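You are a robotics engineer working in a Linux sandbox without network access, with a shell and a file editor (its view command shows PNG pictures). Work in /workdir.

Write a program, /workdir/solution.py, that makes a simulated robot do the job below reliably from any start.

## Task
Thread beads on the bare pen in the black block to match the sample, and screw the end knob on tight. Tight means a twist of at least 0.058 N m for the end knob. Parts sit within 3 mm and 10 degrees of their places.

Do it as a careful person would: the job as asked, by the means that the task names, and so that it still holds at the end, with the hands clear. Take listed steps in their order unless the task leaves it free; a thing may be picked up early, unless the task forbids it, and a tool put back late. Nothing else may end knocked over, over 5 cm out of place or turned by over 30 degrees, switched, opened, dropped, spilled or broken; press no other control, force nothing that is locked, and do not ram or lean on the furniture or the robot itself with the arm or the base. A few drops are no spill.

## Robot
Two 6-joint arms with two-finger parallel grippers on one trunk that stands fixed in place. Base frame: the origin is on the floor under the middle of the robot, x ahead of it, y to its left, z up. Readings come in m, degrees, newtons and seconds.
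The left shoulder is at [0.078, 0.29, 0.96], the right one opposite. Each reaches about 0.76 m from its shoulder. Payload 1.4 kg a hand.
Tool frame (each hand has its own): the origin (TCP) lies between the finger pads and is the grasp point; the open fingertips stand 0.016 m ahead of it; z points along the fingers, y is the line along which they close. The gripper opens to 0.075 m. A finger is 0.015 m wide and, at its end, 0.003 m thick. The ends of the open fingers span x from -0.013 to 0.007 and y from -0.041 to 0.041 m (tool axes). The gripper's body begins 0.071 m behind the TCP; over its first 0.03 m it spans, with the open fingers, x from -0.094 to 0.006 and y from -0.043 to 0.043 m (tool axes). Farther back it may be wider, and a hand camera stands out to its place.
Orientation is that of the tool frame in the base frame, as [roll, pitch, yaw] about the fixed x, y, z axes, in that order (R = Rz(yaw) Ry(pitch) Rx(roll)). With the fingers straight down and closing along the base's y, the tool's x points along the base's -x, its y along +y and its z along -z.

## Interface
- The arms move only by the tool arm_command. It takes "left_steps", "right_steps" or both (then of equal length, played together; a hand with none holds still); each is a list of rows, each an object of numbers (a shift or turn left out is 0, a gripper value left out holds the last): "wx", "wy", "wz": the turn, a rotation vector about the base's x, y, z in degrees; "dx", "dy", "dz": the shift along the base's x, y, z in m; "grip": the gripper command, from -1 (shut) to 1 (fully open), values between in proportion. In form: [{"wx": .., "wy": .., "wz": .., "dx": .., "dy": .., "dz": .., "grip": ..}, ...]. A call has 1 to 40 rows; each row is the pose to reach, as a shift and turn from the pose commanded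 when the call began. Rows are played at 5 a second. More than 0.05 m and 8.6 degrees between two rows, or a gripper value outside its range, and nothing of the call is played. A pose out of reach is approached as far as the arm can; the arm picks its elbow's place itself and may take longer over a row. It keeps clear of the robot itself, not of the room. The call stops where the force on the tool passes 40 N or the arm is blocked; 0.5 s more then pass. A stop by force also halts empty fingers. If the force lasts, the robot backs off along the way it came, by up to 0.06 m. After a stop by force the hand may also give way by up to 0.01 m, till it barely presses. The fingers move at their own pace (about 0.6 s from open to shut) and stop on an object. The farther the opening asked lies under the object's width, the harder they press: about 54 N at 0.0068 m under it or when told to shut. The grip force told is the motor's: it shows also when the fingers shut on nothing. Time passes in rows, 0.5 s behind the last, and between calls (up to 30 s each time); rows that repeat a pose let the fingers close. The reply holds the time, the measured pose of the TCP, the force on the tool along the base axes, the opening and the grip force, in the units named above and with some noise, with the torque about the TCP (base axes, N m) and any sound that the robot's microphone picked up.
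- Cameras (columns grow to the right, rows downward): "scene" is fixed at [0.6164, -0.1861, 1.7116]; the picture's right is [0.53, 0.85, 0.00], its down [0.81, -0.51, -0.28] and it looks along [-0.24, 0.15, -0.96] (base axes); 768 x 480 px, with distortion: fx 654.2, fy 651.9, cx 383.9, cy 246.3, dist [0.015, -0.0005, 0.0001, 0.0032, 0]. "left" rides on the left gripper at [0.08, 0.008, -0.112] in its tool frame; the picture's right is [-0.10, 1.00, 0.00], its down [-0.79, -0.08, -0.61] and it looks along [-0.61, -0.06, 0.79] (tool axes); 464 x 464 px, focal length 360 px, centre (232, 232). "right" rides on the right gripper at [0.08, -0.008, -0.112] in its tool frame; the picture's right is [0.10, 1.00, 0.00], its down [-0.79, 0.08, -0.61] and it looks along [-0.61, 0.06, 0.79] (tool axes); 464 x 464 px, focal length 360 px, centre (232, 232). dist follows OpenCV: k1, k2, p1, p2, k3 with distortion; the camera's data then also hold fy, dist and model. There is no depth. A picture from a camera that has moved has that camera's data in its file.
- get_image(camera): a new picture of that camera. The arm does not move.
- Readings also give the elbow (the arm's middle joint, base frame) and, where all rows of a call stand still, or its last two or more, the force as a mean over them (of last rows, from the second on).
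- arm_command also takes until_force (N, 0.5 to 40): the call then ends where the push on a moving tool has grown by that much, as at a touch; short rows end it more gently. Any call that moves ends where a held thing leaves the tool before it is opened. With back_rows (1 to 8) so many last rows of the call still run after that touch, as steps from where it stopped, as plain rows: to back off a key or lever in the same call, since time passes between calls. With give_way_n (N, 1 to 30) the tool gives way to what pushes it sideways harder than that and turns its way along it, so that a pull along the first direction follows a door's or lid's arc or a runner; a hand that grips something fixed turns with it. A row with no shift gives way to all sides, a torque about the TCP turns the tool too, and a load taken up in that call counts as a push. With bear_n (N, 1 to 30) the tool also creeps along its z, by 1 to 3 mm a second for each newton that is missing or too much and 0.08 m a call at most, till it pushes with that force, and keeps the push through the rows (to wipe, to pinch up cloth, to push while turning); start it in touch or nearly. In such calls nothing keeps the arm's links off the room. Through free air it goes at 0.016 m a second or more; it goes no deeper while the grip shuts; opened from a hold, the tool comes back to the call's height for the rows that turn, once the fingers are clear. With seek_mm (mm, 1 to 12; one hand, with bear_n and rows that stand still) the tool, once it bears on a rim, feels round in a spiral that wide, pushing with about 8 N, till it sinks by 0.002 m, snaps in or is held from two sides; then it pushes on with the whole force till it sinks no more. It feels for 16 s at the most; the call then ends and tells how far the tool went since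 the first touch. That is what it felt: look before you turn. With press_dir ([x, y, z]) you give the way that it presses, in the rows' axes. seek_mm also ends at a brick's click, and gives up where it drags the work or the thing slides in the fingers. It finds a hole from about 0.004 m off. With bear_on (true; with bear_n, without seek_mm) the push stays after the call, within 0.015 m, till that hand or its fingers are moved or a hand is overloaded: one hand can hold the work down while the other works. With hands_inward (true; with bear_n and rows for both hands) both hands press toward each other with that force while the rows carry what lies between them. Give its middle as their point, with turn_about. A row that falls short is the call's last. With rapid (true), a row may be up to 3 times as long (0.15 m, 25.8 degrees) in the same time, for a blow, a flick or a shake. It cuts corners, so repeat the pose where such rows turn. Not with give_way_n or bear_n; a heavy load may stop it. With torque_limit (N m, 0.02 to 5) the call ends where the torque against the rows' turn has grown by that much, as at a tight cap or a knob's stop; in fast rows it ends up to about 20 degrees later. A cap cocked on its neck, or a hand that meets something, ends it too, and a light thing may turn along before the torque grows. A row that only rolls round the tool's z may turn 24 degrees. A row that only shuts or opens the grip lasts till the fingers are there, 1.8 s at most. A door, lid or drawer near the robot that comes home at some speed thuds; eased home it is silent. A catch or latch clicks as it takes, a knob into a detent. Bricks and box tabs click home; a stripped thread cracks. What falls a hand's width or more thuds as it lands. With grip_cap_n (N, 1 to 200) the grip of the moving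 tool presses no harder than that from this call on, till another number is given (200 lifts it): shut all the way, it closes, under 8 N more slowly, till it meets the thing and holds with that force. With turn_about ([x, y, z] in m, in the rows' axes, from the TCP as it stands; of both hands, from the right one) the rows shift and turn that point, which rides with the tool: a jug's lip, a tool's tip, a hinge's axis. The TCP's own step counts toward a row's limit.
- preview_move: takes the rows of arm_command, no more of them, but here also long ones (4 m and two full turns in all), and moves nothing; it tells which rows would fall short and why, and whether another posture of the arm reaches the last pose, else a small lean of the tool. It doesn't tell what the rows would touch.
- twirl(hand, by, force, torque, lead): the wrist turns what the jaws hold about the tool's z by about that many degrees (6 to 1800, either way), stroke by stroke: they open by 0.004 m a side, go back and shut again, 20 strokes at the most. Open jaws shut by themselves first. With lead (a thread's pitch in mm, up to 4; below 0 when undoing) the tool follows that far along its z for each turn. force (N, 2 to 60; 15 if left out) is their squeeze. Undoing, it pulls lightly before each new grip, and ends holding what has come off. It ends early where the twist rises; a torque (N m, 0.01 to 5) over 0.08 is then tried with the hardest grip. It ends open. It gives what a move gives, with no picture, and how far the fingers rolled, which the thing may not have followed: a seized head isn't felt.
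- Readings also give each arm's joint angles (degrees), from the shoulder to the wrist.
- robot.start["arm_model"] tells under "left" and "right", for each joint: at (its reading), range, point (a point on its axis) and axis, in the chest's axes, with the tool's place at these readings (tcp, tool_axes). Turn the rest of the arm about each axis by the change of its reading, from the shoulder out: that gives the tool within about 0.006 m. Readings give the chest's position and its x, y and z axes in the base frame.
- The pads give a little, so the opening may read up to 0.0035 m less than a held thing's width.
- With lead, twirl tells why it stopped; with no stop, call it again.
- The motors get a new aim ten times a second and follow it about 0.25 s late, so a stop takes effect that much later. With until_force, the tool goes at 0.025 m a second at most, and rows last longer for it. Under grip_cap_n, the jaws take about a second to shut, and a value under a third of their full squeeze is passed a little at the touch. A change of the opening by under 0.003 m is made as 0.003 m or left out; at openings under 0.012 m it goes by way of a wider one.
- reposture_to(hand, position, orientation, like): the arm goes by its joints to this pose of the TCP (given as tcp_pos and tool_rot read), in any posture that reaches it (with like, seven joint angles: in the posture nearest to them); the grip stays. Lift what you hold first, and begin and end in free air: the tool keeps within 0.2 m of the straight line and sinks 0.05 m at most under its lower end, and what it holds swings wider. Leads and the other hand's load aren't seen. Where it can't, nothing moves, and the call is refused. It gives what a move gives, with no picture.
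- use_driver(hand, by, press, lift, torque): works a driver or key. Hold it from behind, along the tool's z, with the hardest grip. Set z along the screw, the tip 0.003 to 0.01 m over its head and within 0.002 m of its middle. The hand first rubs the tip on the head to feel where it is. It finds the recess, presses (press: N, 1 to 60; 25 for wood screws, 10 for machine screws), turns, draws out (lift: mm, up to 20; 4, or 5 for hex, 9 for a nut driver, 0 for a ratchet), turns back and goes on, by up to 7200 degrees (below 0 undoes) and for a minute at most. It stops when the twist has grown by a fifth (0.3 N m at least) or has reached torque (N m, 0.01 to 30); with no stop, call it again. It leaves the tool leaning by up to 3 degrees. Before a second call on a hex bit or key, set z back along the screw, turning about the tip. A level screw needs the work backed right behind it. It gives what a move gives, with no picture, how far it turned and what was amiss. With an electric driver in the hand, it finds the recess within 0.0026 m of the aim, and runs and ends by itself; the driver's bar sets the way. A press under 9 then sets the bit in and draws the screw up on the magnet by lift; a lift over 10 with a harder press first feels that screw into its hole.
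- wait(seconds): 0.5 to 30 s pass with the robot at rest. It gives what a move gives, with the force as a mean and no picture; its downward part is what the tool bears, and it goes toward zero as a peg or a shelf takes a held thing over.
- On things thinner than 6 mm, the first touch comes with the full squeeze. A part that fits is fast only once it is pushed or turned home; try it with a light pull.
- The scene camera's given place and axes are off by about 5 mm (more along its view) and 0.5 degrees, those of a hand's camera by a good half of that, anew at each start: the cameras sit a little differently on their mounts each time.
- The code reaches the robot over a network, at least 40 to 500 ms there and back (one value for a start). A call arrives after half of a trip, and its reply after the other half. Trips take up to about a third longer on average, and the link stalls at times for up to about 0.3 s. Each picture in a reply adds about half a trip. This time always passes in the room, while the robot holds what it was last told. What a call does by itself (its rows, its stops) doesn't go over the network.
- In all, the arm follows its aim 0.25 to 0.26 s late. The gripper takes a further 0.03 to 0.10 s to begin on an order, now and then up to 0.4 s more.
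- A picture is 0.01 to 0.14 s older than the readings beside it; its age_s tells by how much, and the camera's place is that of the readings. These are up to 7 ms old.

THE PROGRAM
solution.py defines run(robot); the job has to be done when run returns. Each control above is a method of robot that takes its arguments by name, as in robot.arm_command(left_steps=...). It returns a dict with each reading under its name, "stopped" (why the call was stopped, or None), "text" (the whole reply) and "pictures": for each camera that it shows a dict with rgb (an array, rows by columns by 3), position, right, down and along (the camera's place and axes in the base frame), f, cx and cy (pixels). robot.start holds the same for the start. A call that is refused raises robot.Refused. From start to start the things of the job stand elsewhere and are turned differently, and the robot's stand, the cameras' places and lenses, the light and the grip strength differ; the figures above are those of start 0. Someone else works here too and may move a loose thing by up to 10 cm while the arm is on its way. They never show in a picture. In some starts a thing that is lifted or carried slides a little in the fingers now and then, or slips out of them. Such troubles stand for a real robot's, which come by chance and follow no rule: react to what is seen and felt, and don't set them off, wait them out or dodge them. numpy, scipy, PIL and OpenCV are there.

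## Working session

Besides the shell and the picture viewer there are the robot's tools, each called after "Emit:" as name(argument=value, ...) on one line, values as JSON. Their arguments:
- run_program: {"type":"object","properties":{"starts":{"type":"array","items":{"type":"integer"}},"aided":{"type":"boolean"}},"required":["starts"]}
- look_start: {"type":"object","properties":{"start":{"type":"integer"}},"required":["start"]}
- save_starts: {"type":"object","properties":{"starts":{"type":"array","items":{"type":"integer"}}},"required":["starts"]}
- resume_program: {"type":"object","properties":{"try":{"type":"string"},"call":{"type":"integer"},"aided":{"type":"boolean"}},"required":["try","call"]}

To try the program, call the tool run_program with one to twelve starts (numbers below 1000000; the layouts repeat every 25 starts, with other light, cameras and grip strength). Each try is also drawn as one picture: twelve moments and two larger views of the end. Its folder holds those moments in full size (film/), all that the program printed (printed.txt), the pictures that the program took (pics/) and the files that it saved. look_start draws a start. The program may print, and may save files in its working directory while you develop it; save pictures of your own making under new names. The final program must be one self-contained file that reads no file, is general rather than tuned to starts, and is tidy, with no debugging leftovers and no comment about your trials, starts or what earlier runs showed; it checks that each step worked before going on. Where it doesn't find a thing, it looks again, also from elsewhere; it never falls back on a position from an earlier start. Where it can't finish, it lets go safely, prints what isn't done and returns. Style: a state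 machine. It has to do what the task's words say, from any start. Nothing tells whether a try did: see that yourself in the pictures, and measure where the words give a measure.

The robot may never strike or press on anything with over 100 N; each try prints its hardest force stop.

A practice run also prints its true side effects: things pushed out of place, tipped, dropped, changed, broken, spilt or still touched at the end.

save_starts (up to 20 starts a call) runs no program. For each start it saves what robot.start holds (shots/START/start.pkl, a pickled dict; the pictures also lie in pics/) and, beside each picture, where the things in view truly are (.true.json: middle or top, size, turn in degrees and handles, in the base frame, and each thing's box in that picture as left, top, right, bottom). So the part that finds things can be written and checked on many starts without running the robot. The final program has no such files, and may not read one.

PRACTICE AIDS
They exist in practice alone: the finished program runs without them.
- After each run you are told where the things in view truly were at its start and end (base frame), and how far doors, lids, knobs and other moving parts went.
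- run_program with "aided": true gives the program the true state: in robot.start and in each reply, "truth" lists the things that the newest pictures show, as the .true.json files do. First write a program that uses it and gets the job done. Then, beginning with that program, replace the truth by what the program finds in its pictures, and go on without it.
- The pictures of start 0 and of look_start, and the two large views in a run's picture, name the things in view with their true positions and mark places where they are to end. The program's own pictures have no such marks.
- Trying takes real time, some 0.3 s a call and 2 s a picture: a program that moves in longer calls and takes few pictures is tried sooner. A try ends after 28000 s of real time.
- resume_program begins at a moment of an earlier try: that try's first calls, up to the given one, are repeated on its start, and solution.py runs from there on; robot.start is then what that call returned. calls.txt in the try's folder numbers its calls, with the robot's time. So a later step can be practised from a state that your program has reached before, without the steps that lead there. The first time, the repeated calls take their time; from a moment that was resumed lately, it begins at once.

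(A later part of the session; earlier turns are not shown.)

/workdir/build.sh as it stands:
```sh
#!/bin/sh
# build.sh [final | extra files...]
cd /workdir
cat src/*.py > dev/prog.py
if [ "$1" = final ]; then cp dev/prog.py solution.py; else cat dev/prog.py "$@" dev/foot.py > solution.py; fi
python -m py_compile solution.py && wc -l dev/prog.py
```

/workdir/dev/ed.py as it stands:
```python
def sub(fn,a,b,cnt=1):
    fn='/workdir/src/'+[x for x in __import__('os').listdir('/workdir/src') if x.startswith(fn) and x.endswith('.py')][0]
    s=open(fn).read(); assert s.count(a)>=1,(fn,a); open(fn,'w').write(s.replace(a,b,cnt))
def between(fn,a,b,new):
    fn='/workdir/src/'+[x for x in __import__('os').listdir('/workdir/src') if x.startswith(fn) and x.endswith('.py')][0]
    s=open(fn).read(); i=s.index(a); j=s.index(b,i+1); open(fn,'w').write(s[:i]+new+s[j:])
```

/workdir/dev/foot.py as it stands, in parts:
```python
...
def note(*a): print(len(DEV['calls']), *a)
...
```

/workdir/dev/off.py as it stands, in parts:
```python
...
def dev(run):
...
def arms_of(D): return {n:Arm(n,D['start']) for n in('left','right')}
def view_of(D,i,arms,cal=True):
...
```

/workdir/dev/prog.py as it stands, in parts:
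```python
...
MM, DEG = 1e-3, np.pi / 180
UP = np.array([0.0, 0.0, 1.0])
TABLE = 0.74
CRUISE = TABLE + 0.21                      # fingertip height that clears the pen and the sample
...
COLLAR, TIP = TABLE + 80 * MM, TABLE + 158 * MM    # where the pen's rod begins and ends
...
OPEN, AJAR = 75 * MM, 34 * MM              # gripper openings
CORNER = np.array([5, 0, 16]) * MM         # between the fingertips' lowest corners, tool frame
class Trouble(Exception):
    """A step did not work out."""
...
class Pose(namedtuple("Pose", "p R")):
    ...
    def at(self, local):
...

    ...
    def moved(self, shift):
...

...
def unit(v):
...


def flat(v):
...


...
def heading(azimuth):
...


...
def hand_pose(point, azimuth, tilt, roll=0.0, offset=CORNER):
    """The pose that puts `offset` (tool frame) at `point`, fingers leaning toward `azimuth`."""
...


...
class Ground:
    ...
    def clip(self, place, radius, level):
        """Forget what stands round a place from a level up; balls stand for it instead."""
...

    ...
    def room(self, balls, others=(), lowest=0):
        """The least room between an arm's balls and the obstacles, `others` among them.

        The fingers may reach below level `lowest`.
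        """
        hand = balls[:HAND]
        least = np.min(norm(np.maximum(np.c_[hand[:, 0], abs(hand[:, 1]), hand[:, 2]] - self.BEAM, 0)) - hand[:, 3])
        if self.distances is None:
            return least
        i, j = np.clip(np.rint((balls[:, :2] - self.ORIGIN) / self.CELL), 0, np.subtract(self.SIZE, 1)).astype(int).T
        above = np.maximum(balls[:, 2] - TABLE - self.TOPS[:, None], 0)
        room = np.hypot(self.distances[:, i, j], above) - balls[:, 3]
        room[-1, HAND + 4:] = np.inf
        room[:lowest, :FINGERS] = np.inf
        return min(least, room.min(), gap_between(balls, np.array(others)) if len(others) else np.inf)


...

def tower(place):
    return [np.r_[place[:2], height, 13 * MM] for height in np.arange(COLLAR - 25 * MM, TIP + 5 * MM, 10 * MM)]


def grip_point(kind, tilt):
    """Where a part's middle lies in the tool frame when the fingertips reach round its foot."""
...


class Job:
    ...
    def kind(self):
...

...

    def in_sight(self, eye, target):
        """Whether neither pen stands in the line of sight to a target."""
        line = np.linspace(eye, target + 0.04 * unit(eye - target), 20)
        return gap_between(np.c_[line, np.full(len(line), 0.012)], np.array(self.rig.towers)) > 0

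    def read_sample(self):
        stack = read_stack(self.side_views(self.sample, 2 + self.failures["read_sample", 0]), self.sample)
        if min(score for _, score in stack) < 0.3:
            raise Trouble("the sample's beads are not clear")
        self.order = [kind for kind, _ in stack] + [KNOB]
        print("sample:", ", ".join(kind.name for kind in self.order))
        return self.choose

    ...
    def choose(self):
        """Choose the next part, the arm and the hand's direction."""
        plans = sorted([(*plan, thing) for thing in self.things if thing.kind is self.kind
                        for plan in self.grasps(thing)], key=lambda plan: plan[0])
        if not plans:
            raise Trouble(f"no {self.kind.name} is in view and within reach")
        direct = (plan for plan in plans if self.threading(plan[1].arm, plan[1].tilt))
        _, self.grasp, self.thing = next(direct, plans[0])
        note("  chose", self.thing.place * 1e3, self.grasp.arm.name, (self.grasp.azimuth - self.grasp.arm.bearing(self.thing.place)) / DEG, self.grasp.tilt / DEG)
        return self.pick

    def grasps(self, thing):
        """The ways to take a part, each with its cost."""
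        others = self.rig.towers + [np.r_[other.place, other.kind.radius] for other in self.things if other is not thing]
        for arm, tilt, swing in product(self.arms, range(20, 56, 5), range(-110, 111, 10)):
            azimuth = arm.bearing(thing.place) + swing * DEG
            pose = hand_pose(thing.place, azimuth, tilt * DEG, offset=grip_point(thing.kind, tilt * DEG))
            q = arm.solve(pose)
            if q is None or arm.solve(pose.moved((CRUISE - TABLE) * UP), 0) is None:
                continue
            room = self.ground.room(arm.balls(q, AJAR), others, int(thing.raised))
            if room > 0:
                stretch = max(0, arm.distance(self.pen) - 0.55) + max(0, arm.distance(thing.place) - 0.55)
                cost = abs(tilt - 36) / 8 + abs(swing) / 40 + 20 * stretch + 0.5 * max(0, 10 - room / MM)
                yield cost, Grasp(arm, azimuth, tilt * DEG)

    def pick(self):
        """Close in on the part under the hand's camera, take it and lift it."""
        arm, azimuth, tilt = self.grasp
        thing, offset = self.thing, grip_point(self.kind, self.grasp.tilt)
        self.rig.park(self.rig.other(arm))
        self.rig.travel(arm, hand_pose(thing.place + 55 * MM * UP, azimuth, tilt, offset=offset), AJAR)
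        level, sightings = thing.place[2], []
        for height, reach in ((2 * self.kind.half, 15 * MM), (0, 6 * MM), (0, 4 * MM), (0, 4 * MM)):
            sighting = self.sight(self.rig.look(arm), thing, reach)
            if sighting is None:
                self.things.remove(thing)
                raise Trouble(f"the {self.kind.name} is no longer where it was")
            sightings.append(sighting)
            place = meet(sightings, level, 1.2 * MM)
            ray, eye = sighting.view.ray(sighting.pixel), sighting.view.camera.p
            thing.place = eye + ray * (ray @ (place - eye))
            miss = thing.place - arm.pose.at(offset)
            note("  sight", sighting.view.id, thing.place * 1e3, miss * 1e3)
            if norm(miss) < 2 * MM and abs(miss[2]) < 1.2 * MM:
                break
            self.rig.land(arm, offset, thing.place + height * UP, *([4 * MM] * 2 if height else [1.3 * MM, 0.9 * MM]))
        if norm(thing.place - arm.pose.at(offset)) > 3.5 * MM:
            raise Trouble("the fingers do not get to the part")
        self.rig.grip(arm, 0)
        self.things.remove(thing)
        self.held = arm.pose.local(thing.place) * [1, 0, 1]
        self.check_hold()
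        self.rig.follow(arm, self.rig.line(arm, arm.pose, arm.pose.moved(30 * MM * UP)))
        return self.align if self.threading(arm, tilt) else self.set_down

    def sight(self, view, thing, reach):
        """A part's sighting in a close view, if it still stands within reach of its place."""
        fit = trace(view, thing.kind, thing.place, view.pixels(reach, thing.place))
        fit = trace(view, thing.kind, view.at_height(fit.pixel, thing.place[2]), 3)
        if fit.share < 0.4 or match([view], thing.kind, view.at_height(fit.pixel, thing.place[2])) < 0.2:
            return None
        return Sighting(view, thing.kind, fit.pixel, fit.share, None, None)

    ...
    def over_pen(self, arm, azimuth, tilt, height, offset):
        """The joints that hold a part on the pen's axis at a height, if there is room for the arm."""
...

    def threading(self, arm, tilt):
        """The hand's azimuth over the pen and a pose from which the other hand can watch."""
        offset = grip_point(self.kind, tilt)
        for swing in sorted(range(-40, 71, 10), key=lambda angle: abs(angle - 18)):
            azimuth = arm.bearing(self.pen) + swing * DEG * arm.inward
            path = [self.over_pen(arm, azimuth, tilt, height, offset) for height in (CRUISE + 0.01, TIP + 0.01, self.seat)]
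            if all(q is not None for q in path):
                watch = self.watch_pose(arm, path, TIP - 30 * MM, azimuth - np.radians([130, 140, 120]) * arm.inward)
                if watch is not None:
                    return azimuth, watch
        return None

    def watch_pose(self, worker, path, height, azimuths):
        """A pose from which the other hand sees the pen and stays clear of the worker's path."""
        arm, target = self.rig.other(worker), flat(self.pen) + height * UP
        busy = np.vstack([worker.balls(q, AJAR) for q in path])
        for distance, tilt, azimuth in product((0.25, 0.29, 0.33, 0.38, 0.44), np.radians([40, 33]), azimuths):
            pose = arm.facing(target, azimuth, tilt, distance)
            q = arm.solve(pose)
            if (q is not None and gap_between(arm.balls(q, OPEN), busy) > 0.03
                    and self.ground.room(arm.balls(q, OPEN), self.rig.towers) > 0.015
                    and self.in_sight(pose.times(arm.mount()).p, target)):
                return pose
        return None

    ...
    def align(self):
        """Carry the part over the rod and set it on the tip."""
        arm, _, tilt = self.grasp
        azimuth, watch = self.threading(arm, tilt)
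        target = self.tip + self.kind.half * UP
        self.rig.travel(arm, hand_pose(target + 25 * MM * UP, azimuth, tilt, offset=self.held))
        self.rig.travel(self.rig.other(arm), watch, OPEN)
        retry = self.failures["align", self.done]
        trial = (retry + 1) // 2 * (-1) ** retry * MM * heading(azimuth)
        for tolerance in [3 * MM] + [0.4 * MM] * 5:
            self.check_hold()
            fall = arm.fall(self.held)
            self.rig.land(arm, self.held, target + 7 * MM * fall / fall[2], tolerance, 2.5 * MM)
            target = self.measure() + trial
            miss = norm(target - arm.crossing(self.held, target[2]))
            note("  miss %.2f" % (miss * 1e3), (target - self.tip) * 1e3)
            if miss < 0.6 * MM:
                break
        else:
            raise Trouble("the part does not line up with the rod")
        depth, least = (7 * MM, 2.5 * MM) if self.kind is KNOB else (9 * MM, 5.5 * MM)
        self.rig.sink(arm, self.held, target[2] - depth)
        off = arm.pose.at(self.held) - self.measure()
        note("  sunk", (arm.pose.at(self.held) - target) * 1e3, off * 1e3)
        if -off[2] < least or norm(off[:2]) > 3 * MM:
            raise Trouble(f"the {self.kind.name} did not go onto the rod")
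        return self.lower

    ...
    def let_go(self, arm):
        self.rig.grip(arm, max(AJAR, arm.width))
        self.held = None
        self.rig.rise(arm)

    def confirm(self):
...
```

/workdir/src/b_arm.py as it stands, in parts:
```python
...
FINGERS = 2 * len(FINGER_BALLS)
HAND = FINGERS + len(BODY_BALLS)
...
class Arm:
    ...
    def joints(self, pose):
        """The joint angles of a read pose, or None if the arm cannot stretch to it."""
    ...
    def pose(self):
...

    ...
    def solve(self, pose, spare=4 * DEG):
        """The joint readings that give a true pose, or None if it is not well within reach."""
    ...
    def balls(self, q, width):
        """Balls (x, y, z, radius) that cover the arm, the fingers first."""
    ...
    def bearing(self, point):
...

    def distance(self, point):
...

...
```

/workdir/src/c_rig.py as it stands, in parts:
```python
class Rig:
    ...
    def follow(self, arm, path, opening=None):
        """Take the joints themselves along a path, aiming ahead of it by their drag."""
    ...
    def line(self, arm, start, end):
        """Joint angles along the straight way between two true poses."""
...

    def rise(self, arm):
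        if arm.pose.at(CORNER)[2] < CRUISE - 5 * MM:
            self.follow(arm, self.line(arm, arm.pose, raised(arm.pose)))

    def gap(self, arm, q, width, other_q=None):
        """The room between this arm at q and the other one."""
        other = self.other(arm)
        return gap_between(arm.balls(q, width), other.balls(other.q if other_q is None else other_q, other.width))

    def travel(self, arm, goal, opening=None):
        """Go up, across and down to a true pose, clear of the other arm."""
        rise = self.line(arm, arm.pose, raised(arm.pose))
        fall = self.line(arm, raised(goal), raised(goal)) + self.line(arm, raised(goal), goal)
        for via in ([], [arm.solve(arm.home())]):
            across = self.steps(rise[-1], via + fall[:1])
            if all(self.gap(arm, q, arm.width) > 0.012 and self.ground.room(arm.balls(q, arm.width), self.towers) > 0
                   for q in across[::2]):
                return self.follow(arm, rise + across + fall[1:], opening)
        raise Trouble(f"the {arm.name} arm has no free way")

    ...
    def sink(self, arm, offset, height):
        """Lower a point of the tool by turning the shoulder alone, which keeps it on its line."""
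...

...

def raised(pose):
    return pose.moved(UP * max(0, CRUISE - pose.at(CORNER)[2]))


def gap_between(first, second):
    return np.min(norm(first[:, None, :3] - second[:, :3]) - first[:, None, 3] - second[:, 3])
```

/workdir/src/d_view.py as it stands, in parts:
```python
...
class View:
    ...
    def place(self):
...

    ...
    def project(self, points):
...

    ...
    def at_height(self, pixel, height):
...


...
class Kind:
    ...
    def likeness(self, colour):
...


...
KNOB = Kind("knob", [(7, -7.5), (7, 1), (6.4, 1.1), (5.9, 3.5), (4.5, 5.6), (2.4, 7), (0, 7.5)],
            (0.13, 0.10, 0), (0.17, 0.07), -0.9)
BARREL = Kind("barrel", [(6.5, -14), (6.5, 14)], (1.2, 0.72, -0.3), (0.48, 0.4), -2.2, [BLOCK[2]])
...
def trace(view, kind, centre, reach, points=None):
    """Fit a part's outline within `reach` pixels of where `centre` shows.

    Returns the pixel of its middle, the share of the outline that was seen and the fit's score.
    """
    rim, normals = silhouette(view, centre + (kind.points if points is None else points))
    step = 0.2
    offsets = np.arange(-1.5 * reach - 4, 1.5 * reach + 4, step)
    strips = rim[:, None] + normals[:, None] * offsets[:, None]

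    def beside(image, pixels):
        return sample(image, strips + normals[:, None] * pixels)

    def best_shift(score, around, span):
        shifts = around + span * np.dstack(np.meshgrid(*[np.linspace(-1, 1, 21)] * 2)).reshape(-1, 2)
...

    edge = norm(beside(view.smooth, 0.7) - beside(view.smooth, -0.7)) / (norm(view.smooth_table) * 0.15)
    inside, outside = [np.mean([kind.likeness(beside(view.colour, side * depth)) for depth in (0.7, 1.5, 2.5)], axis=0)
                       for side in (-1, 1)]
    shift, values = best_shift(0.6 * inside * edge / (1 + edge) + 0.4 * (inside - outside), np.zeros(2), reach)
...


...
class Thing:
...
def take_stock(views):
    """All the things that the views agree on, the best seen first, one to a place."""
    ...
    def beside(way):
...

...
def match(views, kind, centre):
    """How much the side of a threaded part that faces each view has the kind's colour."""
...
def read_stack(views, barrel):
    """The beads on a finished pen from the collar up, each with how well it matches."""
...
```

View /workdir/dev/a.png

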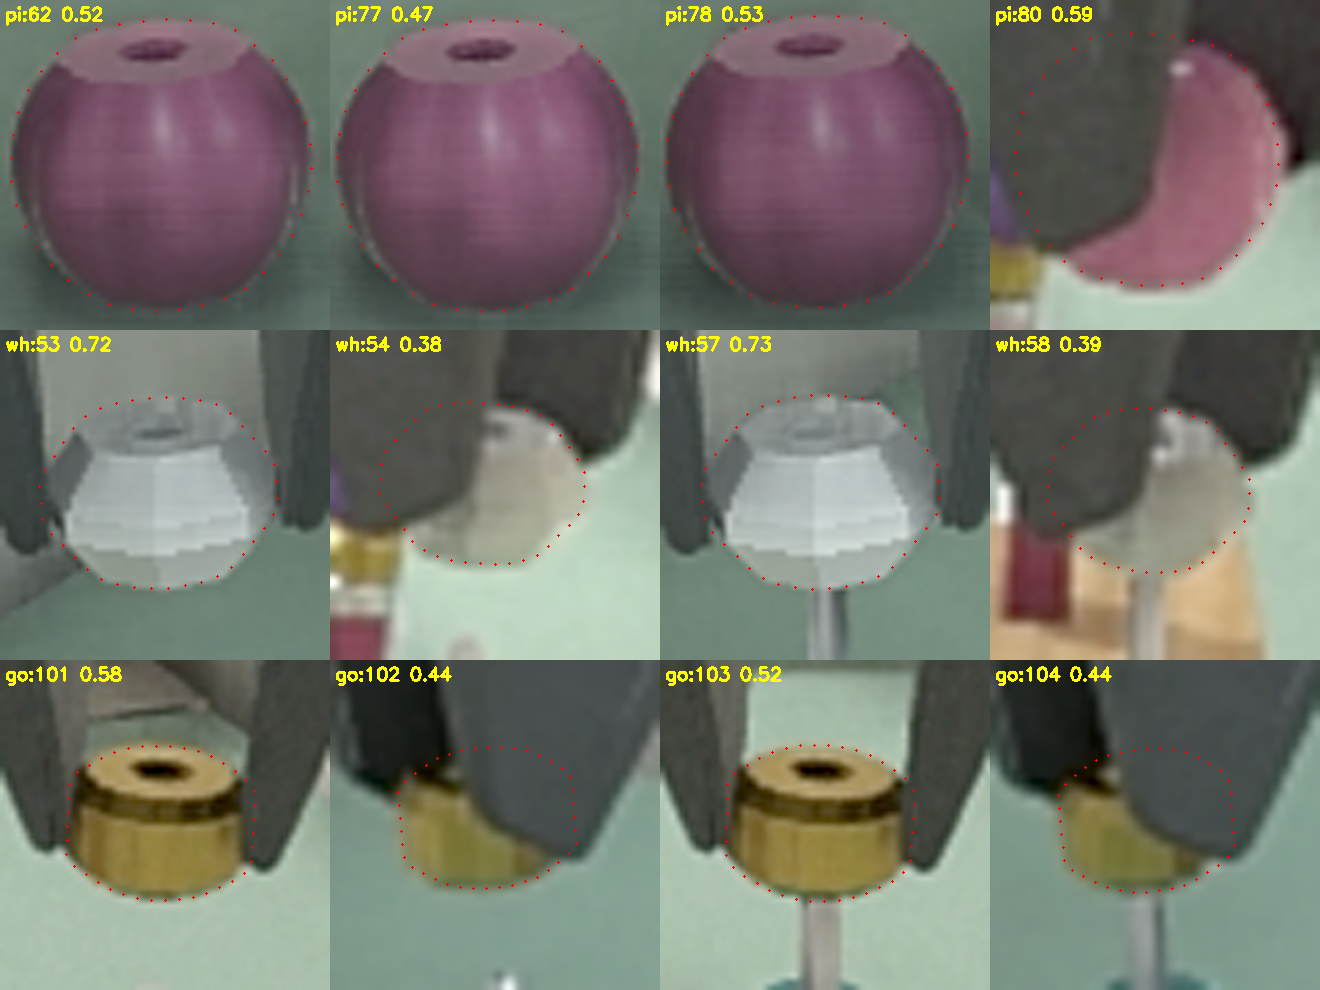

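```bash
cd /workdir; python - <<'E'
import sys; sys.path.insert(0,'dev')
from ed import *
between('c','    def rise(','    def gap(','''    def climb(self, arm, pose):
        """Joint angles from a true pose up to cruising height; a stretched arm draws back as it must."""
        height, back, path = max(0, CRUISE - pose.at(CORNER)[2]), -heading(arm.bearing(pose.p)), []
        for lift in np.linspace(0, height, int(height / 0.02) + 2):
            ways = (arm.solve(pose.moved(lift * UP + retreat * back)) for retreat in np.arange(0, 0.12, 0.003))
            q = next((q for q in ways if q is not None), None)
            path.append(self.joints(arm, pose.moved(lift * UP)) if q is None else q)
        return path

    def rise(self, arm):
        if arm.pose.at(CORNER)[2] < CRUISE - 5 * MM:
            self.follow(arm, self.climb(arm, arm.pose)[1:])

''')
between('c','        rise = self.line(arm, arm.pose, raised','        for via in','''        rise, fall = self.climb(arm, arm.pose)[1:], self.climb(arm, goal)[::-1]
''')
between('c','def raised(','def gap_between','')
sub('f','''        hand = balls[:HAND]
''','''        hand, body = balls[:HAND], balls[FINGERS:]
''')
sub('f','''        if self.distances is None:
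''','''        least = min(least, np.min(body[:, 2] - body[:, 3]) - TABLE)
        if self.distances is None:
''')
sub('d','''    inside, outside = [np.mean([kind.likeness(beside(view.colour, side * depth)) for depth in (0.7, 1.5, 2.5)], axis=0)
''','''    depths = np.array([0.7, 1.5, 2.5]) * np.clip(np.ptp(rim[:, 0]) / 28, 1, 2)
    inside, outside = [np.mean([kind.likeness(beside(view.colour, side * depth)) for depth in depths], axis=0)
''')
sub('g','fit.share < 0.4 or match([view], thing.kind, view.at_height(fit.pixel, thing.place[2])) < 0.2','fit.share < 0.25 or match([view], thing.kind, view.at_height(fit.pixel, thing.place[2])) < 0.25')
between('g','    def in_sight(','    def read_sample','''    def in_sight(self, eye, target):
        """Whether the other pen stands neither before nor behind the one that is looked at."""
        side = unit(np.cross(UP, target - eye))
        return max(abs(side @ (place - eye)) for place in (self.pen, self.sample)) > 0.035

''')
between('g','        plans = sorted([(*plan, thing)','        note("  chose"','''        plans = [(*plan, thing) for thing in self.things if thing.kind is self.kind for plan in self.grasps(thing)]
        ways = {key: self.threading(*key) for key in {(grasp.arm, grasp.tilt) for _, grasp, _ in plans}}

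        def total(plan):
            way = ways[plan[1].arm, plan[1].tilt]
            return plan[0] + (way.cost if way else 20)

        for _, self.grasp, self.thing in sorted(plans, key=total):
            arm, azimuth, tilt = self.grasp
            climb = self.rig.climb(arm, hand_pose(self.thing.place, azimuth, tilt, offset=grip_point(self.kind, tilt)))
            if all(self.ground.room(arm.balls(q, AJAR), self.rig.towers) > 0 for q in climb[2:]):
                break
        else:
            raise Trouble(f"no {self.kind.name} is in view and within reach")
''')
sub('g','''            if q is None or arm.solve(pose.moved((CRUISE - TABLE) * UP), 0) is None:
                continue
            room = self.ground.room(arm.balls(q, AJAR), others, int(thing.raised))
            if room > 0:
                stretch = max(0, arm.distance(self.pen) - 0.55) + max(0, arm.distance(thing.place) - 0.55)
                cost = abs(tilt - 36) / 8 + abs(swing) / 40 + 20 * stretch + 0.5 * max(0, 10 - room / MM)
''','''            room = -1 if q is None else self.ground.room(arm.balls(q, AJAR), others, int(thing.raised))
            if room > 0:
                cost = abs(tilt - 36) / 8 + abs(swing) / 40 + strain(q) / 2 + 0.5 * max(0, 10 - room / MM)
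''')
sub('g','''

def tower(''','''Threading = namedtuple("Threading", "cost azimuth watch")


def strain(q):
    """A cost that grows as the arm stretches, which makes it less precise."""
    return max(0, 65 - q[2] / DEG) / 10


def tower(''')
between('g','        offset = grip_point(self.kind, tilt)\n        for swing in sorted','    def watch_pose','''        offset, ways = grip_point(self.kind, tilt), []
        for swing in range(-30, 71, 10):
            azimuth = arm.bearing(self.pen) + swing * DEG * arm.inward
            path = [self.over_pen(arm, azimuth, tilt, height, offset) for height in (TIP + 0.04, TIP + 0.01, self.seat)]
            if all(q is not None for q in path):
                ways.append((abs(swing - 22) / 40 + strain(path[1]), azimuth, path))
        for cost, azimuth, path in sorted(ways, key=lambda way: way[0]):
            watch = self.watch_pose(arm, path, TIP - 30 * MM, azimuth - np.radians([130, 140, 120]) * arm.inward)
            if watch is not None:
                return Threading(cost, azimuth, watch)
        return None

''')
sub('g','''        azimuth, watch = self.threading(arm, tilt)
''','''        _, azimuth, watch = self.threading(arm, tilt)
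''')
sub('g','''        self.rig.follow(arm, self.rig.line(arm, arm.pose, arm.pose.moved(30 * MM * UP)))
''','''        self.rig.rise(arm)
''')
between('g','        depth, least = (7 * MM','        off = arm.pose','''        depth, least = (7 * MM, 2.5 * MM) if self.kind is KNOB else (12 * MM, 5 * MM)
        self.rig.sink(arm, self.held, target[2] - depth)
''')
E
./build.sh
```

```text
1350 dev/prog.py
```

Emit:
run_program(starts=[106,102,108], aided=true)

```text
start 106: the program ran to its end; ended at 1339 s after 438 calls; force stops 0; side effects: none; picture: runs/028_start106/film.png
truly, at the start (base frame, m): gold spacer bead middle [0.436, 0.107, 0.744], turned 61.0 degrees; purple round bead middle [0.338, 0.128, 0.747], turned 28.0 degrees; white faceted bead middle [0.359, 0.07, 0.745], turned 133.0 degrees; pink melon bead middle [0.411, -0.137, 0.748], turned 125.0 degrees; teal round bead middle [0.314, -0.113, 0.747], turned 179.0 degrees; gold spacer bead middle [0.544, -0.015, 0.744], turned -180.0 degrees; end knob middle [0.353, -0.007, 0.748], turned -10.0 degrees; bare pen middle [0.511, 0.06, 0.822], turned -90.0 degrees; pin board middle [0.479, 0.19, 0.747], turned -90.0 degrees; pen block middle [0.511, 0.06, 0.764], turned -90.0 degrees; pin board middle [0.479, -0.07, 0.747], turned -90.0 degrees; blue faceted bead middle [0.505, -0.07, 0.755], turned -90.0 degrees; sample stand middle [0.525, 0.276, 0.823], turned -95.0 degrees; yellow round bead middle [0.557, 0.19, 0.757], turned -90.0 degrees; sliding lid middle [0.466, 0.462, 0.749], turned 0.0 degrees
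truly, at the end (base frame, m): gold spacer bead middle [0.359, -0.017, 0.744], turned 41.0 degrees; purple round bead middle [0.338, 0.128, 0.747], turned 28.0 degrees; white faceted bead middle [0.359, 0.07, 0.745], turned 133.0 degrees; pink melon bead middle [0.411, -0.137, 0.748], turned 125.0 degrees; teal round bead middle [0.314, -0.113, 0.747], turned 179.0 degrees; gold spacer bead middle [0.544, -0.015, 0.744], turned -180.0 degrees; end knob middle [0.355, -0.003, 0.747], turned 43.0 degrees; sample stand middle [0.525, 0.276, 0.823], turned -95.0 degrees; pin board middle [0.479, 0.19, 0.747], turned -90.0 degrees; sliding lid middle [0.466, 0.462, 0.749], turned 0.0 degrees; yellow round bead middle [0.557, 0.19, 0.757], turned -90.0 degrees; bare pen middle [0.51, 0.061, 0.822], turned -90.0 degrees; pen block middle [0.511, 0.06, 0.764], turned -90.0 degrees; pin board middle [0.479, -0.07, 0.747], turned -90.0 degrees; blue faceted bead middle [0.505, -0.07, 0.755], turned -90.0 degrees
235   miss 4.23 [ 2.5 -2.   4. ]
236     land [-0.4 -0.6 -0.3] [-0.4 -0.6  0. ]
237     land [-0.1  0.2  0.9] [-0.2  0.2  0. ]
239    93 part [ 0.   0.  -0.1] 0.94 rod 0.6 0.096
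239    94 part [-2.1  0.7  2.5] 0.23 rod -0.3 0.109
239   miss 0.76 [ 2.1 -1.7  4. ]
240     land [-0.1  0.2 -0.2] [-0.1  0.2  0. ]
242    95 part [0.1 0.1 0.1] 0.95 rod 0.7 0.100
242    96 part [-2.3  0.8  2.6] 0.28 rod -0.3 0.111
242   miss 0.06 [ 2.2 -1.8  4. ]
245    97 part [-0.2 -0.2  0. ] 0.77 rod -0.6 0.079
245    98 part [-3.6  1.2  1.6] 0.00 rod 0.6 0.068
align: the right camera does not show the gold over the rod
252     land [-0.3 -0.3 -0.8] [-0.2 -0.3  0. ]
254    99 part [ 0.1  0.1 -0.3] 0.94 rod 0.5 0.098
254    100 part [-2.3  0.8  2.1] 0.31 rod 0.1 0.108
254   miss 1.80 [ 1.2 -1.   4. ]
255     land [ 0.3 -0.5 -0.6] [ 0.4 -0.5  0. ]
256     land [ 0.3  0.  -0.4] [0.3 0.  0. ]
258    101 part [-0.1 -0.1  0. ] 0.92 rod 0.1 0.102
258    102 part [-2.   0.7  2.2] 0.30 rod -0.0 0.103
258   miss 0.18 [ 1.  -0.9  4. ]
261    103 part [-0.2 -0.1  0. ] 0.84 rod -1.0 0.078
261    104 part [-3.   1.   1.9] 0.00 rod 2.2 0.081
align: the right camera does not show the gold over the rod
268     land [ 0.8 -0.4 -1.4] [ 1.  -0.5  0. ]
270    105 part [-0.1 -0.  -0.2] 0.92 rod -1.1 0.097
270    106 part [-3.1  1.   1.7] 0.25 rod 3.4 0.106
270   miss 2.64 [ 0.2 -1.7  4. ]
271     land [-0.2 -0.2  0.3] [-0.3 -0.2  0. ]
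273    107 part [0.2 0.2 0.1] 0.91 rod -0.9 0.097
273    108 part [-2.4  0.8  2.3] 0.27 rod 3.5 0.112
273   miss 0.95 [-0.5 -1.2  4. ]
274     land [-0.   0.   0.3] [-0.   0.1  0. ]
276    109 part [0.1 0.1 0.4] 0.92 rod -0.9 0.102
276    110 part [-3.1  1.   2.1] 0.19 rod 3.6 0.094
align: the right camera does not show the gold over the rod
286   chose [348.7 -13.4 744. ] left 0.0 35.0
pick: the gold is no longer where it was
322   seated 122 gold [ -3.9  -7.3 -10.4] 0.00
322   chose [346.5 -11.2 744. ] left 0.0 35.0
pick: the gold is no longer where it was
358   seated 135 gold [ -3.9  -7.3 -10.5] 0.00
358   chose [347.1 -11.1 744. ] left 0.0 35.0
pick: the gold is no longer where it was
394   seated 148 gold [ -3.9  -7.3 -10.5] 0.00
394   chose [346.2 -10.8 744. ] left -20.000000000000004 35.0
pick: the gold is no longer where it was
431   seated 161 gold [ -3.9  -7.2 -10.5] 0.00
431   chose [346.6 -12.3 744. ] left 0.0 35.0
pick: the gold is no longer where it was
not done: gold, purple, white, pink, teal, gold, knob, tightening
calls 438 views 164 real 344 cpu 41

start 102: the program ran to its end; ended at 1233 s after 427 calls; force stops 0; side effects: none; picture: runs/028_start102/film.png
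truly, at the start (base frame, m): gold spacer bead middle [0.271, -0.001, 0.744], turned 160.0 degrees; purple round bead middle [0.276, 0.064, 0.747], turned 37.0 degrees; white faceted bead middle [0.346, -0.12, 0.745], turned 10.0 degrees; pink melon bead middle [0.291, -0.22, 0.748], turned 38.0 degrees; teal round bead middle [0.376, -0.075, 0.747], turned -141.0 degrees; gold spacer bead middle [0.603, -0.096, 0.744], turned -130.0 degrees; end knob middle [0.434, 0.038, 0.748], turned -144.0 degrees; bare pen middle [0.461, -0.04, 0.822], turned -90.0 degrees; pin board middle [0.429, -0.17, 0.747], turned -90.0 degrees; blue faceted bead middle [0.455, -0.17, 0.755], turned -90.0 degrees; pin board middle [0.429, 0.09, 0.747], turned -90.0 degrees; pen block middle [0.461, -0.04, 0.764], turned -90.0 degrees; yellow round bead middle [0.507, 0.09, 0.757], turned -90.0 degrees; sample stand middle [0.566, 0.192, 0.823], turned -55.0 degrees; sliding lid middle [0.416, 0.362, 0.749], turned 0.0 degrees
truly, at the end (base frame, m): gold spacer bead middle [0.463, -0.042, 0.856], turned 166.0 degrees; purple round bead middle [0.462, -0.042, 0.835], turned 31.0 degrees; white faceted bead middle [0.463, -0.042, 0.847], turned 7.0 degrees; pink melon bead middle [0.291, -0.22, 0.748], turned 38.0 degrees; teal round bead middle [0.376, -0.075, 0.747], turned -141.0 degrees; end knob middle [0.434, 0.038, 0.748], turned -144.0 degrees; sliding lid middle [0.416, 0.362, 0.749], turned 0.0 degrees; pin board middle [0.429, -0.17, 0.747], turned -90.0 degrees; blue faceted bead middle [0.455, -0.17, 0.755], turned -90.0 degrees; pin board middle [0.429, 0.09, 0.747], turned -90.0 degrees; sample stand middle [0.566, 0.192, 0.823], turned -55.0 degrees; bare pen middle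 [0.462, -0.041, 0.822], turned -90.0 degrees; yellow round bead middle [0.507, 0.09, 0.757], turned -90.0 degrees; pen block middle [0.461, -0.04, 0.764], turned -90.0 degrees; wooden bead case middle [0.476, 0.58, 0.761], turned -90.0 degrees
.97
267   seated 100 white [ 0.1 -1.6  1. ] 1.00
267   seated 99 pink [ 5.5 -8.3 -8.7] 0.00
267   chose [ 289.7 -219.3  748.5] left 0.0 35.0
pick: the left arm has no free way
300   seated 111 gold [ 0.4 -0.6  0.3] 0.78
300   seated 112 gold [ 0.1 -1.8  0.1] 0.83
300   seated 111 purple [ 0.3 -0.5  0.1] 0.93
300   seated 112 purple [ 0.1 -1.9  0.1] 0.96
300   seated 111 white [-0.   0.   0.2] 0.96
300   seated 112 white [ 0.1 -1.4  0.2] 1.00
300   seated 111 pink [ 5.5 -8.3 -8.7] 0.00
300   chose [ 289.3 -219.4  748.5] left 0.0 35.0
pick: the left arm has no free way
333   seated 123 gold [ 0.6 -0.9 -0.7] 0.71
333   seated 124 gold [ 0.2 -2.7 -0. ] 0.78
333   seated 123 purple [ 0.5 -0.8 -0.5] 0.94
333   seated 124 purple [ 0.2 -3.   0.2] 0.99
333   seated 123 white [ 0.1 -0.1 -0.4] 0.94
333   seated 124 white [ 0.1 -2.1  0.1] 1.00
333   seated 123 pink [ 5.4 -8.3 -8.8] 0.00
333   chose [ 289.8 -219.3  748.5] left 0.0 35.0
pick: the left arm has no free way
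365   seated 135 gold [-2.2  3.5  5.7] 0.69
365   chose [269.1  -0.7 744. ] left -10.000000000000002 35.0
368   sight 137 [269.9  -2.1 743.8] [  2.3  -3.3 -54.2]
369     land [ 3.4 -4.1 -0.1] [ 3.4 -4.1  0. ]
370     land [ 0.1  0.3 -0.3] [0.2 0.2 0. ]
371   sight 138 [270.1  -3.4 742.2] [ 0.3 -1.  -9.9]
372     land [-0.2  0.1 -0.4] [-0.  -0.1  0. ]
373   sight 139 [270.1  -3.1 742.8] [-0.2  0.3  0.2]
378     land [-0.2 -0.4 -1.7] [-0.1 -0.5  0. ]
380    140 part [-0.4 -0.2  0.2] 0.86 rod 3.4 0.098
380    141 part [-1.4  0.3  2. ] 0.52 rod 1.4 0.080
380   miss 5.93 [1.2 6.4 4. ]
381     land [ 0.9 -1.3  0.7] [ 0.9 -1.2  0. ]
382     land [-0.1 -0.1  1.8] [-0.3  0.   0. ]
384    142 part [-0.3 -0.1 -0. ] 0.88 rod 3.3 0.104
384    143 part [-1.6  0.3  1.6] 0.53 rod 1.4 0.081
384   miss 0.52 [1.4 5.9 4. ]
387    144 part [-0.1 -0.   0.2] 0.80 rod 3.7 0.064
387    145 part [-2.3  0.4  1.3] 0.52 rod 1.8 0.069
387   sunk [-1.2  1.8 -9.5] [-1.5  1.8 -9.5]
391   seated 146 gold [ 2.7 -0.5  6.9] 0.87
confirm: the gold bead is not on the pen
425   seated 157 gold [ 1.6 -2.4  1.5] 0.83
425   seated 158 gold [ 0.2 -2.7  1.6] 0.92
425   seated 157 purple [ 1.7 -2.5  1.5] 0.97
425   seated 158 purple [ 0.2 -2.9  1.8] 0.98
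425   seated 157 white [ 1.9 -3.   1.5] 1.00
425   seated 158 white [ 0.2 -2.6  2.1] 1.00
425   seated 157 pink [ 5.4 -8.3 -8.7] 0.00
425   chose [ 289.6 -219.1  748.5] left 0.0 35.0
pick: the left arm has no free way
not done: pink, teal, gold, knob, tightening
calls 427 views 159 real 337 cpu 39

start 108: the program ran to its end; ended at 870 s after 278 calls; force stops 0; side effects: none; picture: runs/028_start108/film.png
truly, at the start (base frame, m): gold spacer bead middle [0.33, -0.266, 0.744], turned -60.0 degrees; purple round bead middle [0.361, -0.303, 0.747], turned 173.0 degrees; white faceted bead middle [0.262, -0.255, 0.745], turned -122.0 degrees; pink melon bead middle [0.336, -0.146, 0.748], turned 110.0 degrees; teal round bead middle [0.2, -0.429, 0.747], turned 66.0 degrees; gold spacer bead middle [0.412, -0.032, 0.744], turned -76.0 degrees; end knob middle [0.286, -0.177, 0.748], turned -48.0 degrees; blue faceted bead middle [0.343, -0.371, 0.755], turned -135.0 degrees; bare pen middle [0.439, -0.284, 0.822], turned -135.0 degrees; pin board middle [0.324, -0.353, 0.747], turned -135.0 degrees; pen block middle [0.439, -0.284, 0.764], turned -135.0 degrees; pin board middle [0.508, -0.169, 0.747], turned -135.0 degrees; yellow round bead middle [0.564, -0.224, 0.757], turned -135.0 degrees
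truly, at the end (base frame, m): gold spacer bead middle [0.438, -0.283, 0.824], turned -33.0 degrees; purple round bead middle [0.438, -0.283, 0.835], turned -164.0 degrees; white faceted bead middle [0.196, -0.256, 0.745], turned -123.0 degrees; pink melon bead middle [0.336, -0.146, 0.748], turned 110.0 degrees; teal round bead middle [0.2, -0.429, 0.747], turned 66.0 degrees; gold spacer bead middle [0.412, -0.032, 0.744], turned -76.0 degrees; end knob middle [0.286, -0.177, 0.748], turned -48.0 degrees; blue faceted bead middle [0.343, -0.371, 0.755], turned -135.0 degrees; bare pen middle [0.439, -0.284, 0.822], turned -135.0 degrees; pin board middle [0.324, -0.353, 0.747], turned -135.0 degrees; pen block middle [0.439, -0.284, 0.764], turned -135.0 degrees; pin board middle [0.508, -0.169, 0.747], turned -135.0 degrees; yellow round bead middle [0.564, -0.224, 0.757], turned -135.0 degrees
-305.   746.5] [  0.9  -0.2 -15.5]
114     land [ 1.1 -0.9 -0.1] [ 1.2 -0.9  0. ]
115     land [ 0.1 -0.4 -1.4] [ 1.2 -0.4  0. ]
116     land [ 0.4 -0.2  0.2] [ 0.2 -0.2  0. ]
117   sight 42 [ 366.3 -304.9  747.7] [-0.4 -0.2  1.4]
118     land [ 0.4 -0.2  0.8] [-0.2 -0.2  0. ]
119   sight 43 [ 365.9 -305.1  747.8] [ 0.  -0.3  0.9]
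125     land [1.5 0.6 0.7] [1.4 0.6 0. ]
127    44 part [-0.1  0.2 -0.4] 0.48 rod 0.5 0.130
127    45 part [-0.4 -0.   2.1] 0.41 rod 0.6 0.098
127   miss 3.08 [0.9 1.1 7. ]
128     land [-0.7  0.3  1.1] [-0.8  0.3  0. ]
129     land [ 0.8 -0.6 -0. ] [ 0.8 -0.6  0. ]
130     land [-0.1  0.6 -0.2] [-0.1  0.6  0. ]
131     land [ 0.3 -0.2  0.2] [ 0.3 -0.2  0. ]
133    46 part [-0.1  0.2 -0.3] 0.48 rod 0.5 0.130
133    47 part [-0.4 -0.   1.9] 0.41 rod 0.5 0.101
133   miss 0.28 [0.8 1.  7. ]
136    48 part [-0.2  0.3 -0.4] 0.50 rod 1.7 0.086
136    49 part [-0.4 -0.   2.9] 0.38 rod -0.2 0.044
136   sunk [ -1.3   0.4 -10.7] [ -0.6  -0.3 -10.7]
140   seated 50 purple [0.5 0.  0.4] 0.83
purple is on the rod
140   chose [ 267.3 -257.8  745. ] right -80.0 35.0
pick: the white is no longer where it was
179   seated 62 gold [ 0.1 -2.   0.2] 0.82
179   seated 63 gold [ 0.4 -0.6 -0.2] 0.76
179   seated 62 purple [ 0.1 -2.1  0.1] 0.92
179   seated 63 purple [ 0.3 -0.5 -0.1] 0.93
179   seated 62 white [-0.2  4.8  1.2] 0.01
179   chose [ 201.3 -258.2  745. ] left -59.99999999999999 50.0
pick: the left arm has no free way
209   seated 73 gold [ 0.1 -1.8  0. ] 0.83
209   seated 74 gold [ 0.8 -1.2 -0.8] 0.80
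209   seated 73 purple [ 0.1 -1.8 -0.1] 0.89
209   seated 74 purple [ 0.4 -0.7 -0.7] 0.89
209   seated 73 white [-0.3  5.2  0.3] 0.00
209   chose [ 201.6 -258.8  745. ] left -59.99999999999999 50.0
pick: the left arm has no free way
242   seated 85 gold [ 0.  -0.6 -0.4] 0.73
242   seated 86 gold [-0.4  0.6 -0.4] 0.81
242   seated 85 purple [ 0.  -0.6 -0.4] 0.87
242   seated 86 purple [-0.4  0.5 -0. ] 0.89
242   seated 85 white [-0.3  7.5 -0.4] 0.02
242   chose [ 201.6 -258.8  745. ] left -59.99999999999999 50.0
pick: the left arm has no free way
276   seated 97 gold [ 0.  -1.1 -1.1] 0.86
276   seated 98 gold [-0.2  0.3 -1.5] 0.77
276   seated 97 purple [ 0.  -1.1 -1. ] 0.92
276   seated 98 purple [-0.4  0.6 -1. ] 0.92
276   seated 97 white [-0.2  5.9 -0.2] 0.01
276   chose [ 202.1 -259.5  745. ] left -59.99999999999998 50.0
pick: the left arm has no free way
not done: white, pink, teal, gold, knob, tightening
calls 278 views 99 real 234 cpu 23
```

```bash
cd /workdir/dev; python - <<'E'
from off import *
ims=[]
for run,ids in (('028_start106',(94,98,124)),('028_start102',(135,136)),('028_start108',(44,))):
    D=dev(run); A=arms_of(D)
    for i in ids:
        V=view_of(D,i,A); ims.append(V.rgb[::-1,::-1]); print(run,i,V.tag[-2:],V.camera.p)
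cv2.imwrite('a.png',np.vstack([np.hstack(ims[:3]),np.hstack(ims[3:])])[...,::-1])
E
grep -v "land\|seated" ../runs/028_start106/printed.txt | head -24 | cut -c1-80
```

```text
028_start106 94 ['align', 'measure'] [ 0.41 -0.18  1.  ]
028_start106 98 ['align', 'measure'] [ 0.41 -0.18  1.  ]
028_start106 124 ['run', 'pick'] [0.26 0.09 0.86]
028_start102 135 ['inspect', 'side_views'] [ 0.28 -0.16  0.93]
028_start102 136 ['inspect', 'side_views'] [ 0.25 -0.06  0.93]
028_start108 44 ['align', 'measure'] [ 0.33 -0.37  0.97]
read_sample: the sample's beads are not clear
read_sample: the sample's beads are not clear
sample: gold, purple, white, pink, teal, gold, knob
219   chose [420.9 114.6 744. ] left 0.0 35.0
222   sight 87 [420.9 115.5 744.4] [  1.6  -0.  -53.9]
224   sight 88 [421.4 114.7 743.5] [  3.6  -0.6 -10.7]
226   sight 89 [422.7 113.9 742.6] [ 1.8 -0.2 -1.2]
228   sight 90 [423.1 113.8 742.5] [ 0.   0.6 -0.5]
235    91 part [-0.2 -0.1 -0.1] 0.92 rod 0.4 0.099
235    92 part [-2.5  0.8  2.2] 0.30 rod -0.4 0.102
235   miss 4.23 [ 2.5 -2.   4. ]
239    93 part [ 0.   0.  -0.1] 0.94 rod 0.6 0.096
239    94 part [-2.1  0.7  2.5] 0.23 rod -0.3 0.109
239   miss 0.76 [ 2.1 -1.7  4. ]
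242    95 part [0.1 0.1 0.1] 0.95 rod 0.7 0.100
242    96 part [-2.3  0.8  2.6] 0.28 rod -0.3 0.111
242   miss 0.06 [ 2.2 -1.8  4. ]
245    97 part [-0.2 -0.2  0. ] 0.77 rod -0.6 0.079
245    98 part [-3.6  1.2  1.6] 0.00 rod 0.6 0.068
align: the right camera does not show the gold over the rod
254    99 part [ 0.1  0.1 -0.3] 0.94 rod 0.5 0.098
254    100 part [-2.3  0.8  2.1] 0.31 rod 0.1 0.108
254   miss 1.80 [ 1.2 -1.   4. ]
258    101 part [-0.1 -0.1  0. ] 0.92 rod 0.1 0.102
```

View /workdir/dev/a.png

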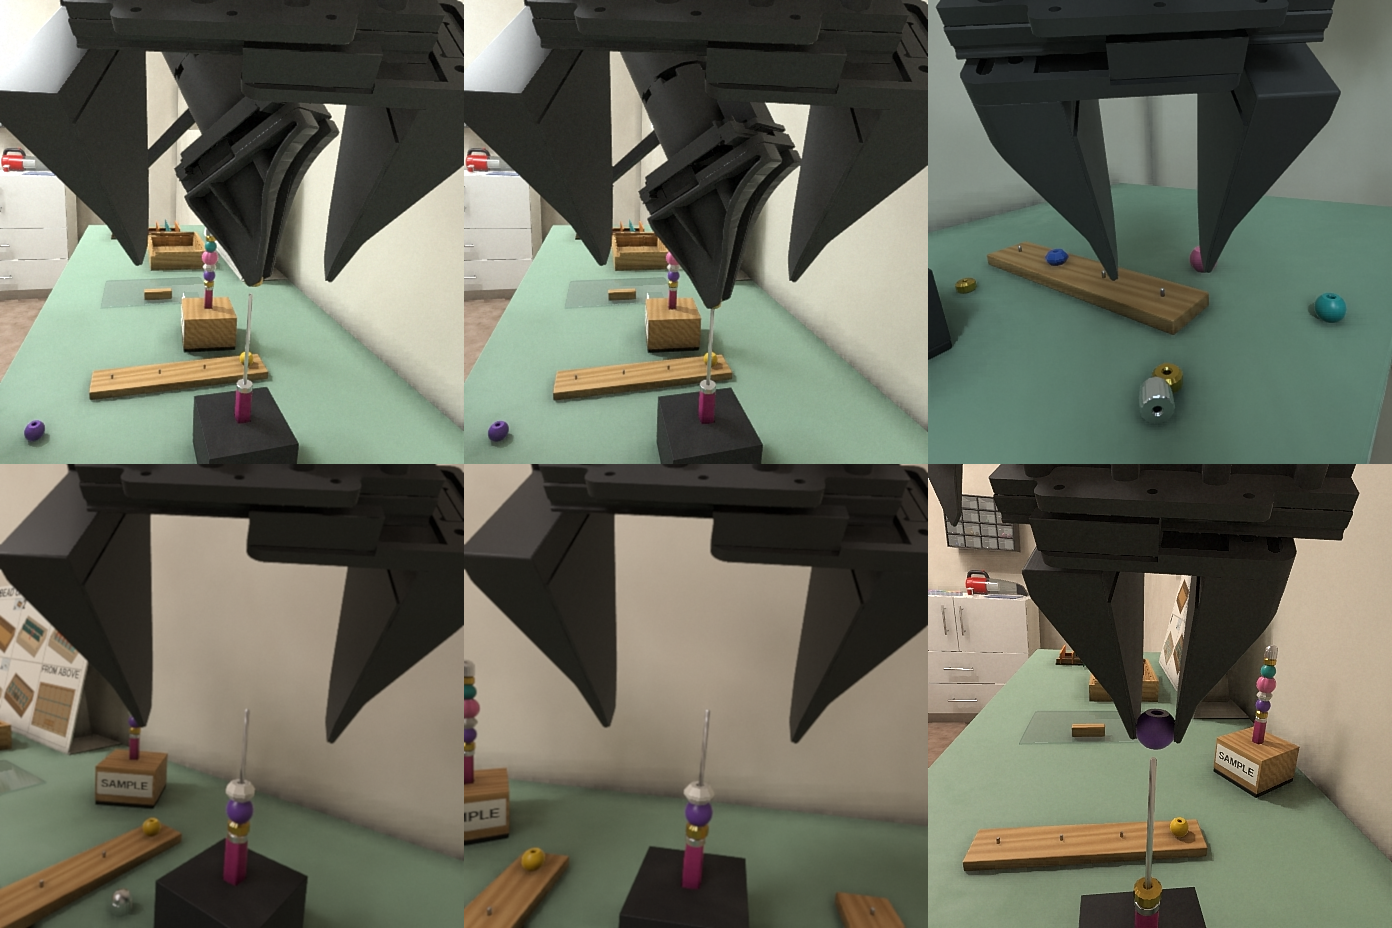

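```bash
cd /workdir/dev; cat > w6.py <<'E'
from off import *
def groups(D,tag):
    G=[]
    for i,v in enumerate(D['views']):
        if tag in v['tag']:
            if G and G[-1][-1]==i-1: G[-1].append(i)
            else: G.append([i])
    return G
if __name__=='__main__':
  D=dev('028_start102'); A=arms_of(D)
  for g in groups(D,'search'):
    Vs=[view_of(D,i,A) for i in g]
    print(g[0],[(len(t.sightings),t.place*1e3) for t in take_stock(Vs) if t.kind is BARREL])
  D=dev('028_start106'); A=arms_of(D); ims=[]
  sv=groups(D,'look_around')
  for g in groups(D,'read_sample'):
    Vs=[view_of(D,i,A) for i in g]; O=[view_of(D,i,A,0) for i in range(g[0]-26,g[0])]
    B=[t.place for t in take_stock(O) if t.kind is BARREL]; s=max(B,key=lambda p:p[1])
    print(g,s*1e3,[(k.name,round(float(x),2)) for k,x in read_stack(Vs,s)])
    for V in Vs:
        im=V.rgb.copy()
        for z in np.arange(0.82,0.9,0.01): cv2.circle(im,tuple(np.int32(V.project(flat(s)+z*UP))),1,(0,255,0),-1)
        ims.append(im[60:330,142:322][::-1,::-1])
  cv2.imwrite('a.png',np.hstack(ims)[...,::-1])
E
python w6.py
```

```text
89 [(8, array([457.72, -39.32, 802.  ])), (4, array([560.72, 191.67, 802.  ]))]
101 [(6, array([459.46, -39.64, 802.  ])), (4, array([562.04, 191.57, 802.  ]))]
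113 [(7, array([459.07, -39.29, 802.  ])), (5, array([560.41, 191.27, 802.  ]))]
125 []
147 [(8, array([458.96, -39.01, 802.  ])), (4, array([563.27, 192.55, 802.  ]))]
[26, 27] [494.75  69.36 802.  ] [('gold', 0.0), ('gold', 0.0), ('pink', 0.0), ('pink', 0.0), ('pink', 0.0)]
[54, 55, 56] [496.47  69.74 802.  ] [('white', 0.17), ('purple', 0.0), ('white', 0.07), ('white', 0.29), ('white', 0.33), ('white', 0.33), ('white', 0.33)]
[83, 84, 85, 86] [507.15 284.94 802.  ] [('gold', 0.87), ('purple', 0.87), ('white', 0.84), ('pink', 0.94), ('teal', 0.85), ('gold', 0.79)]
```

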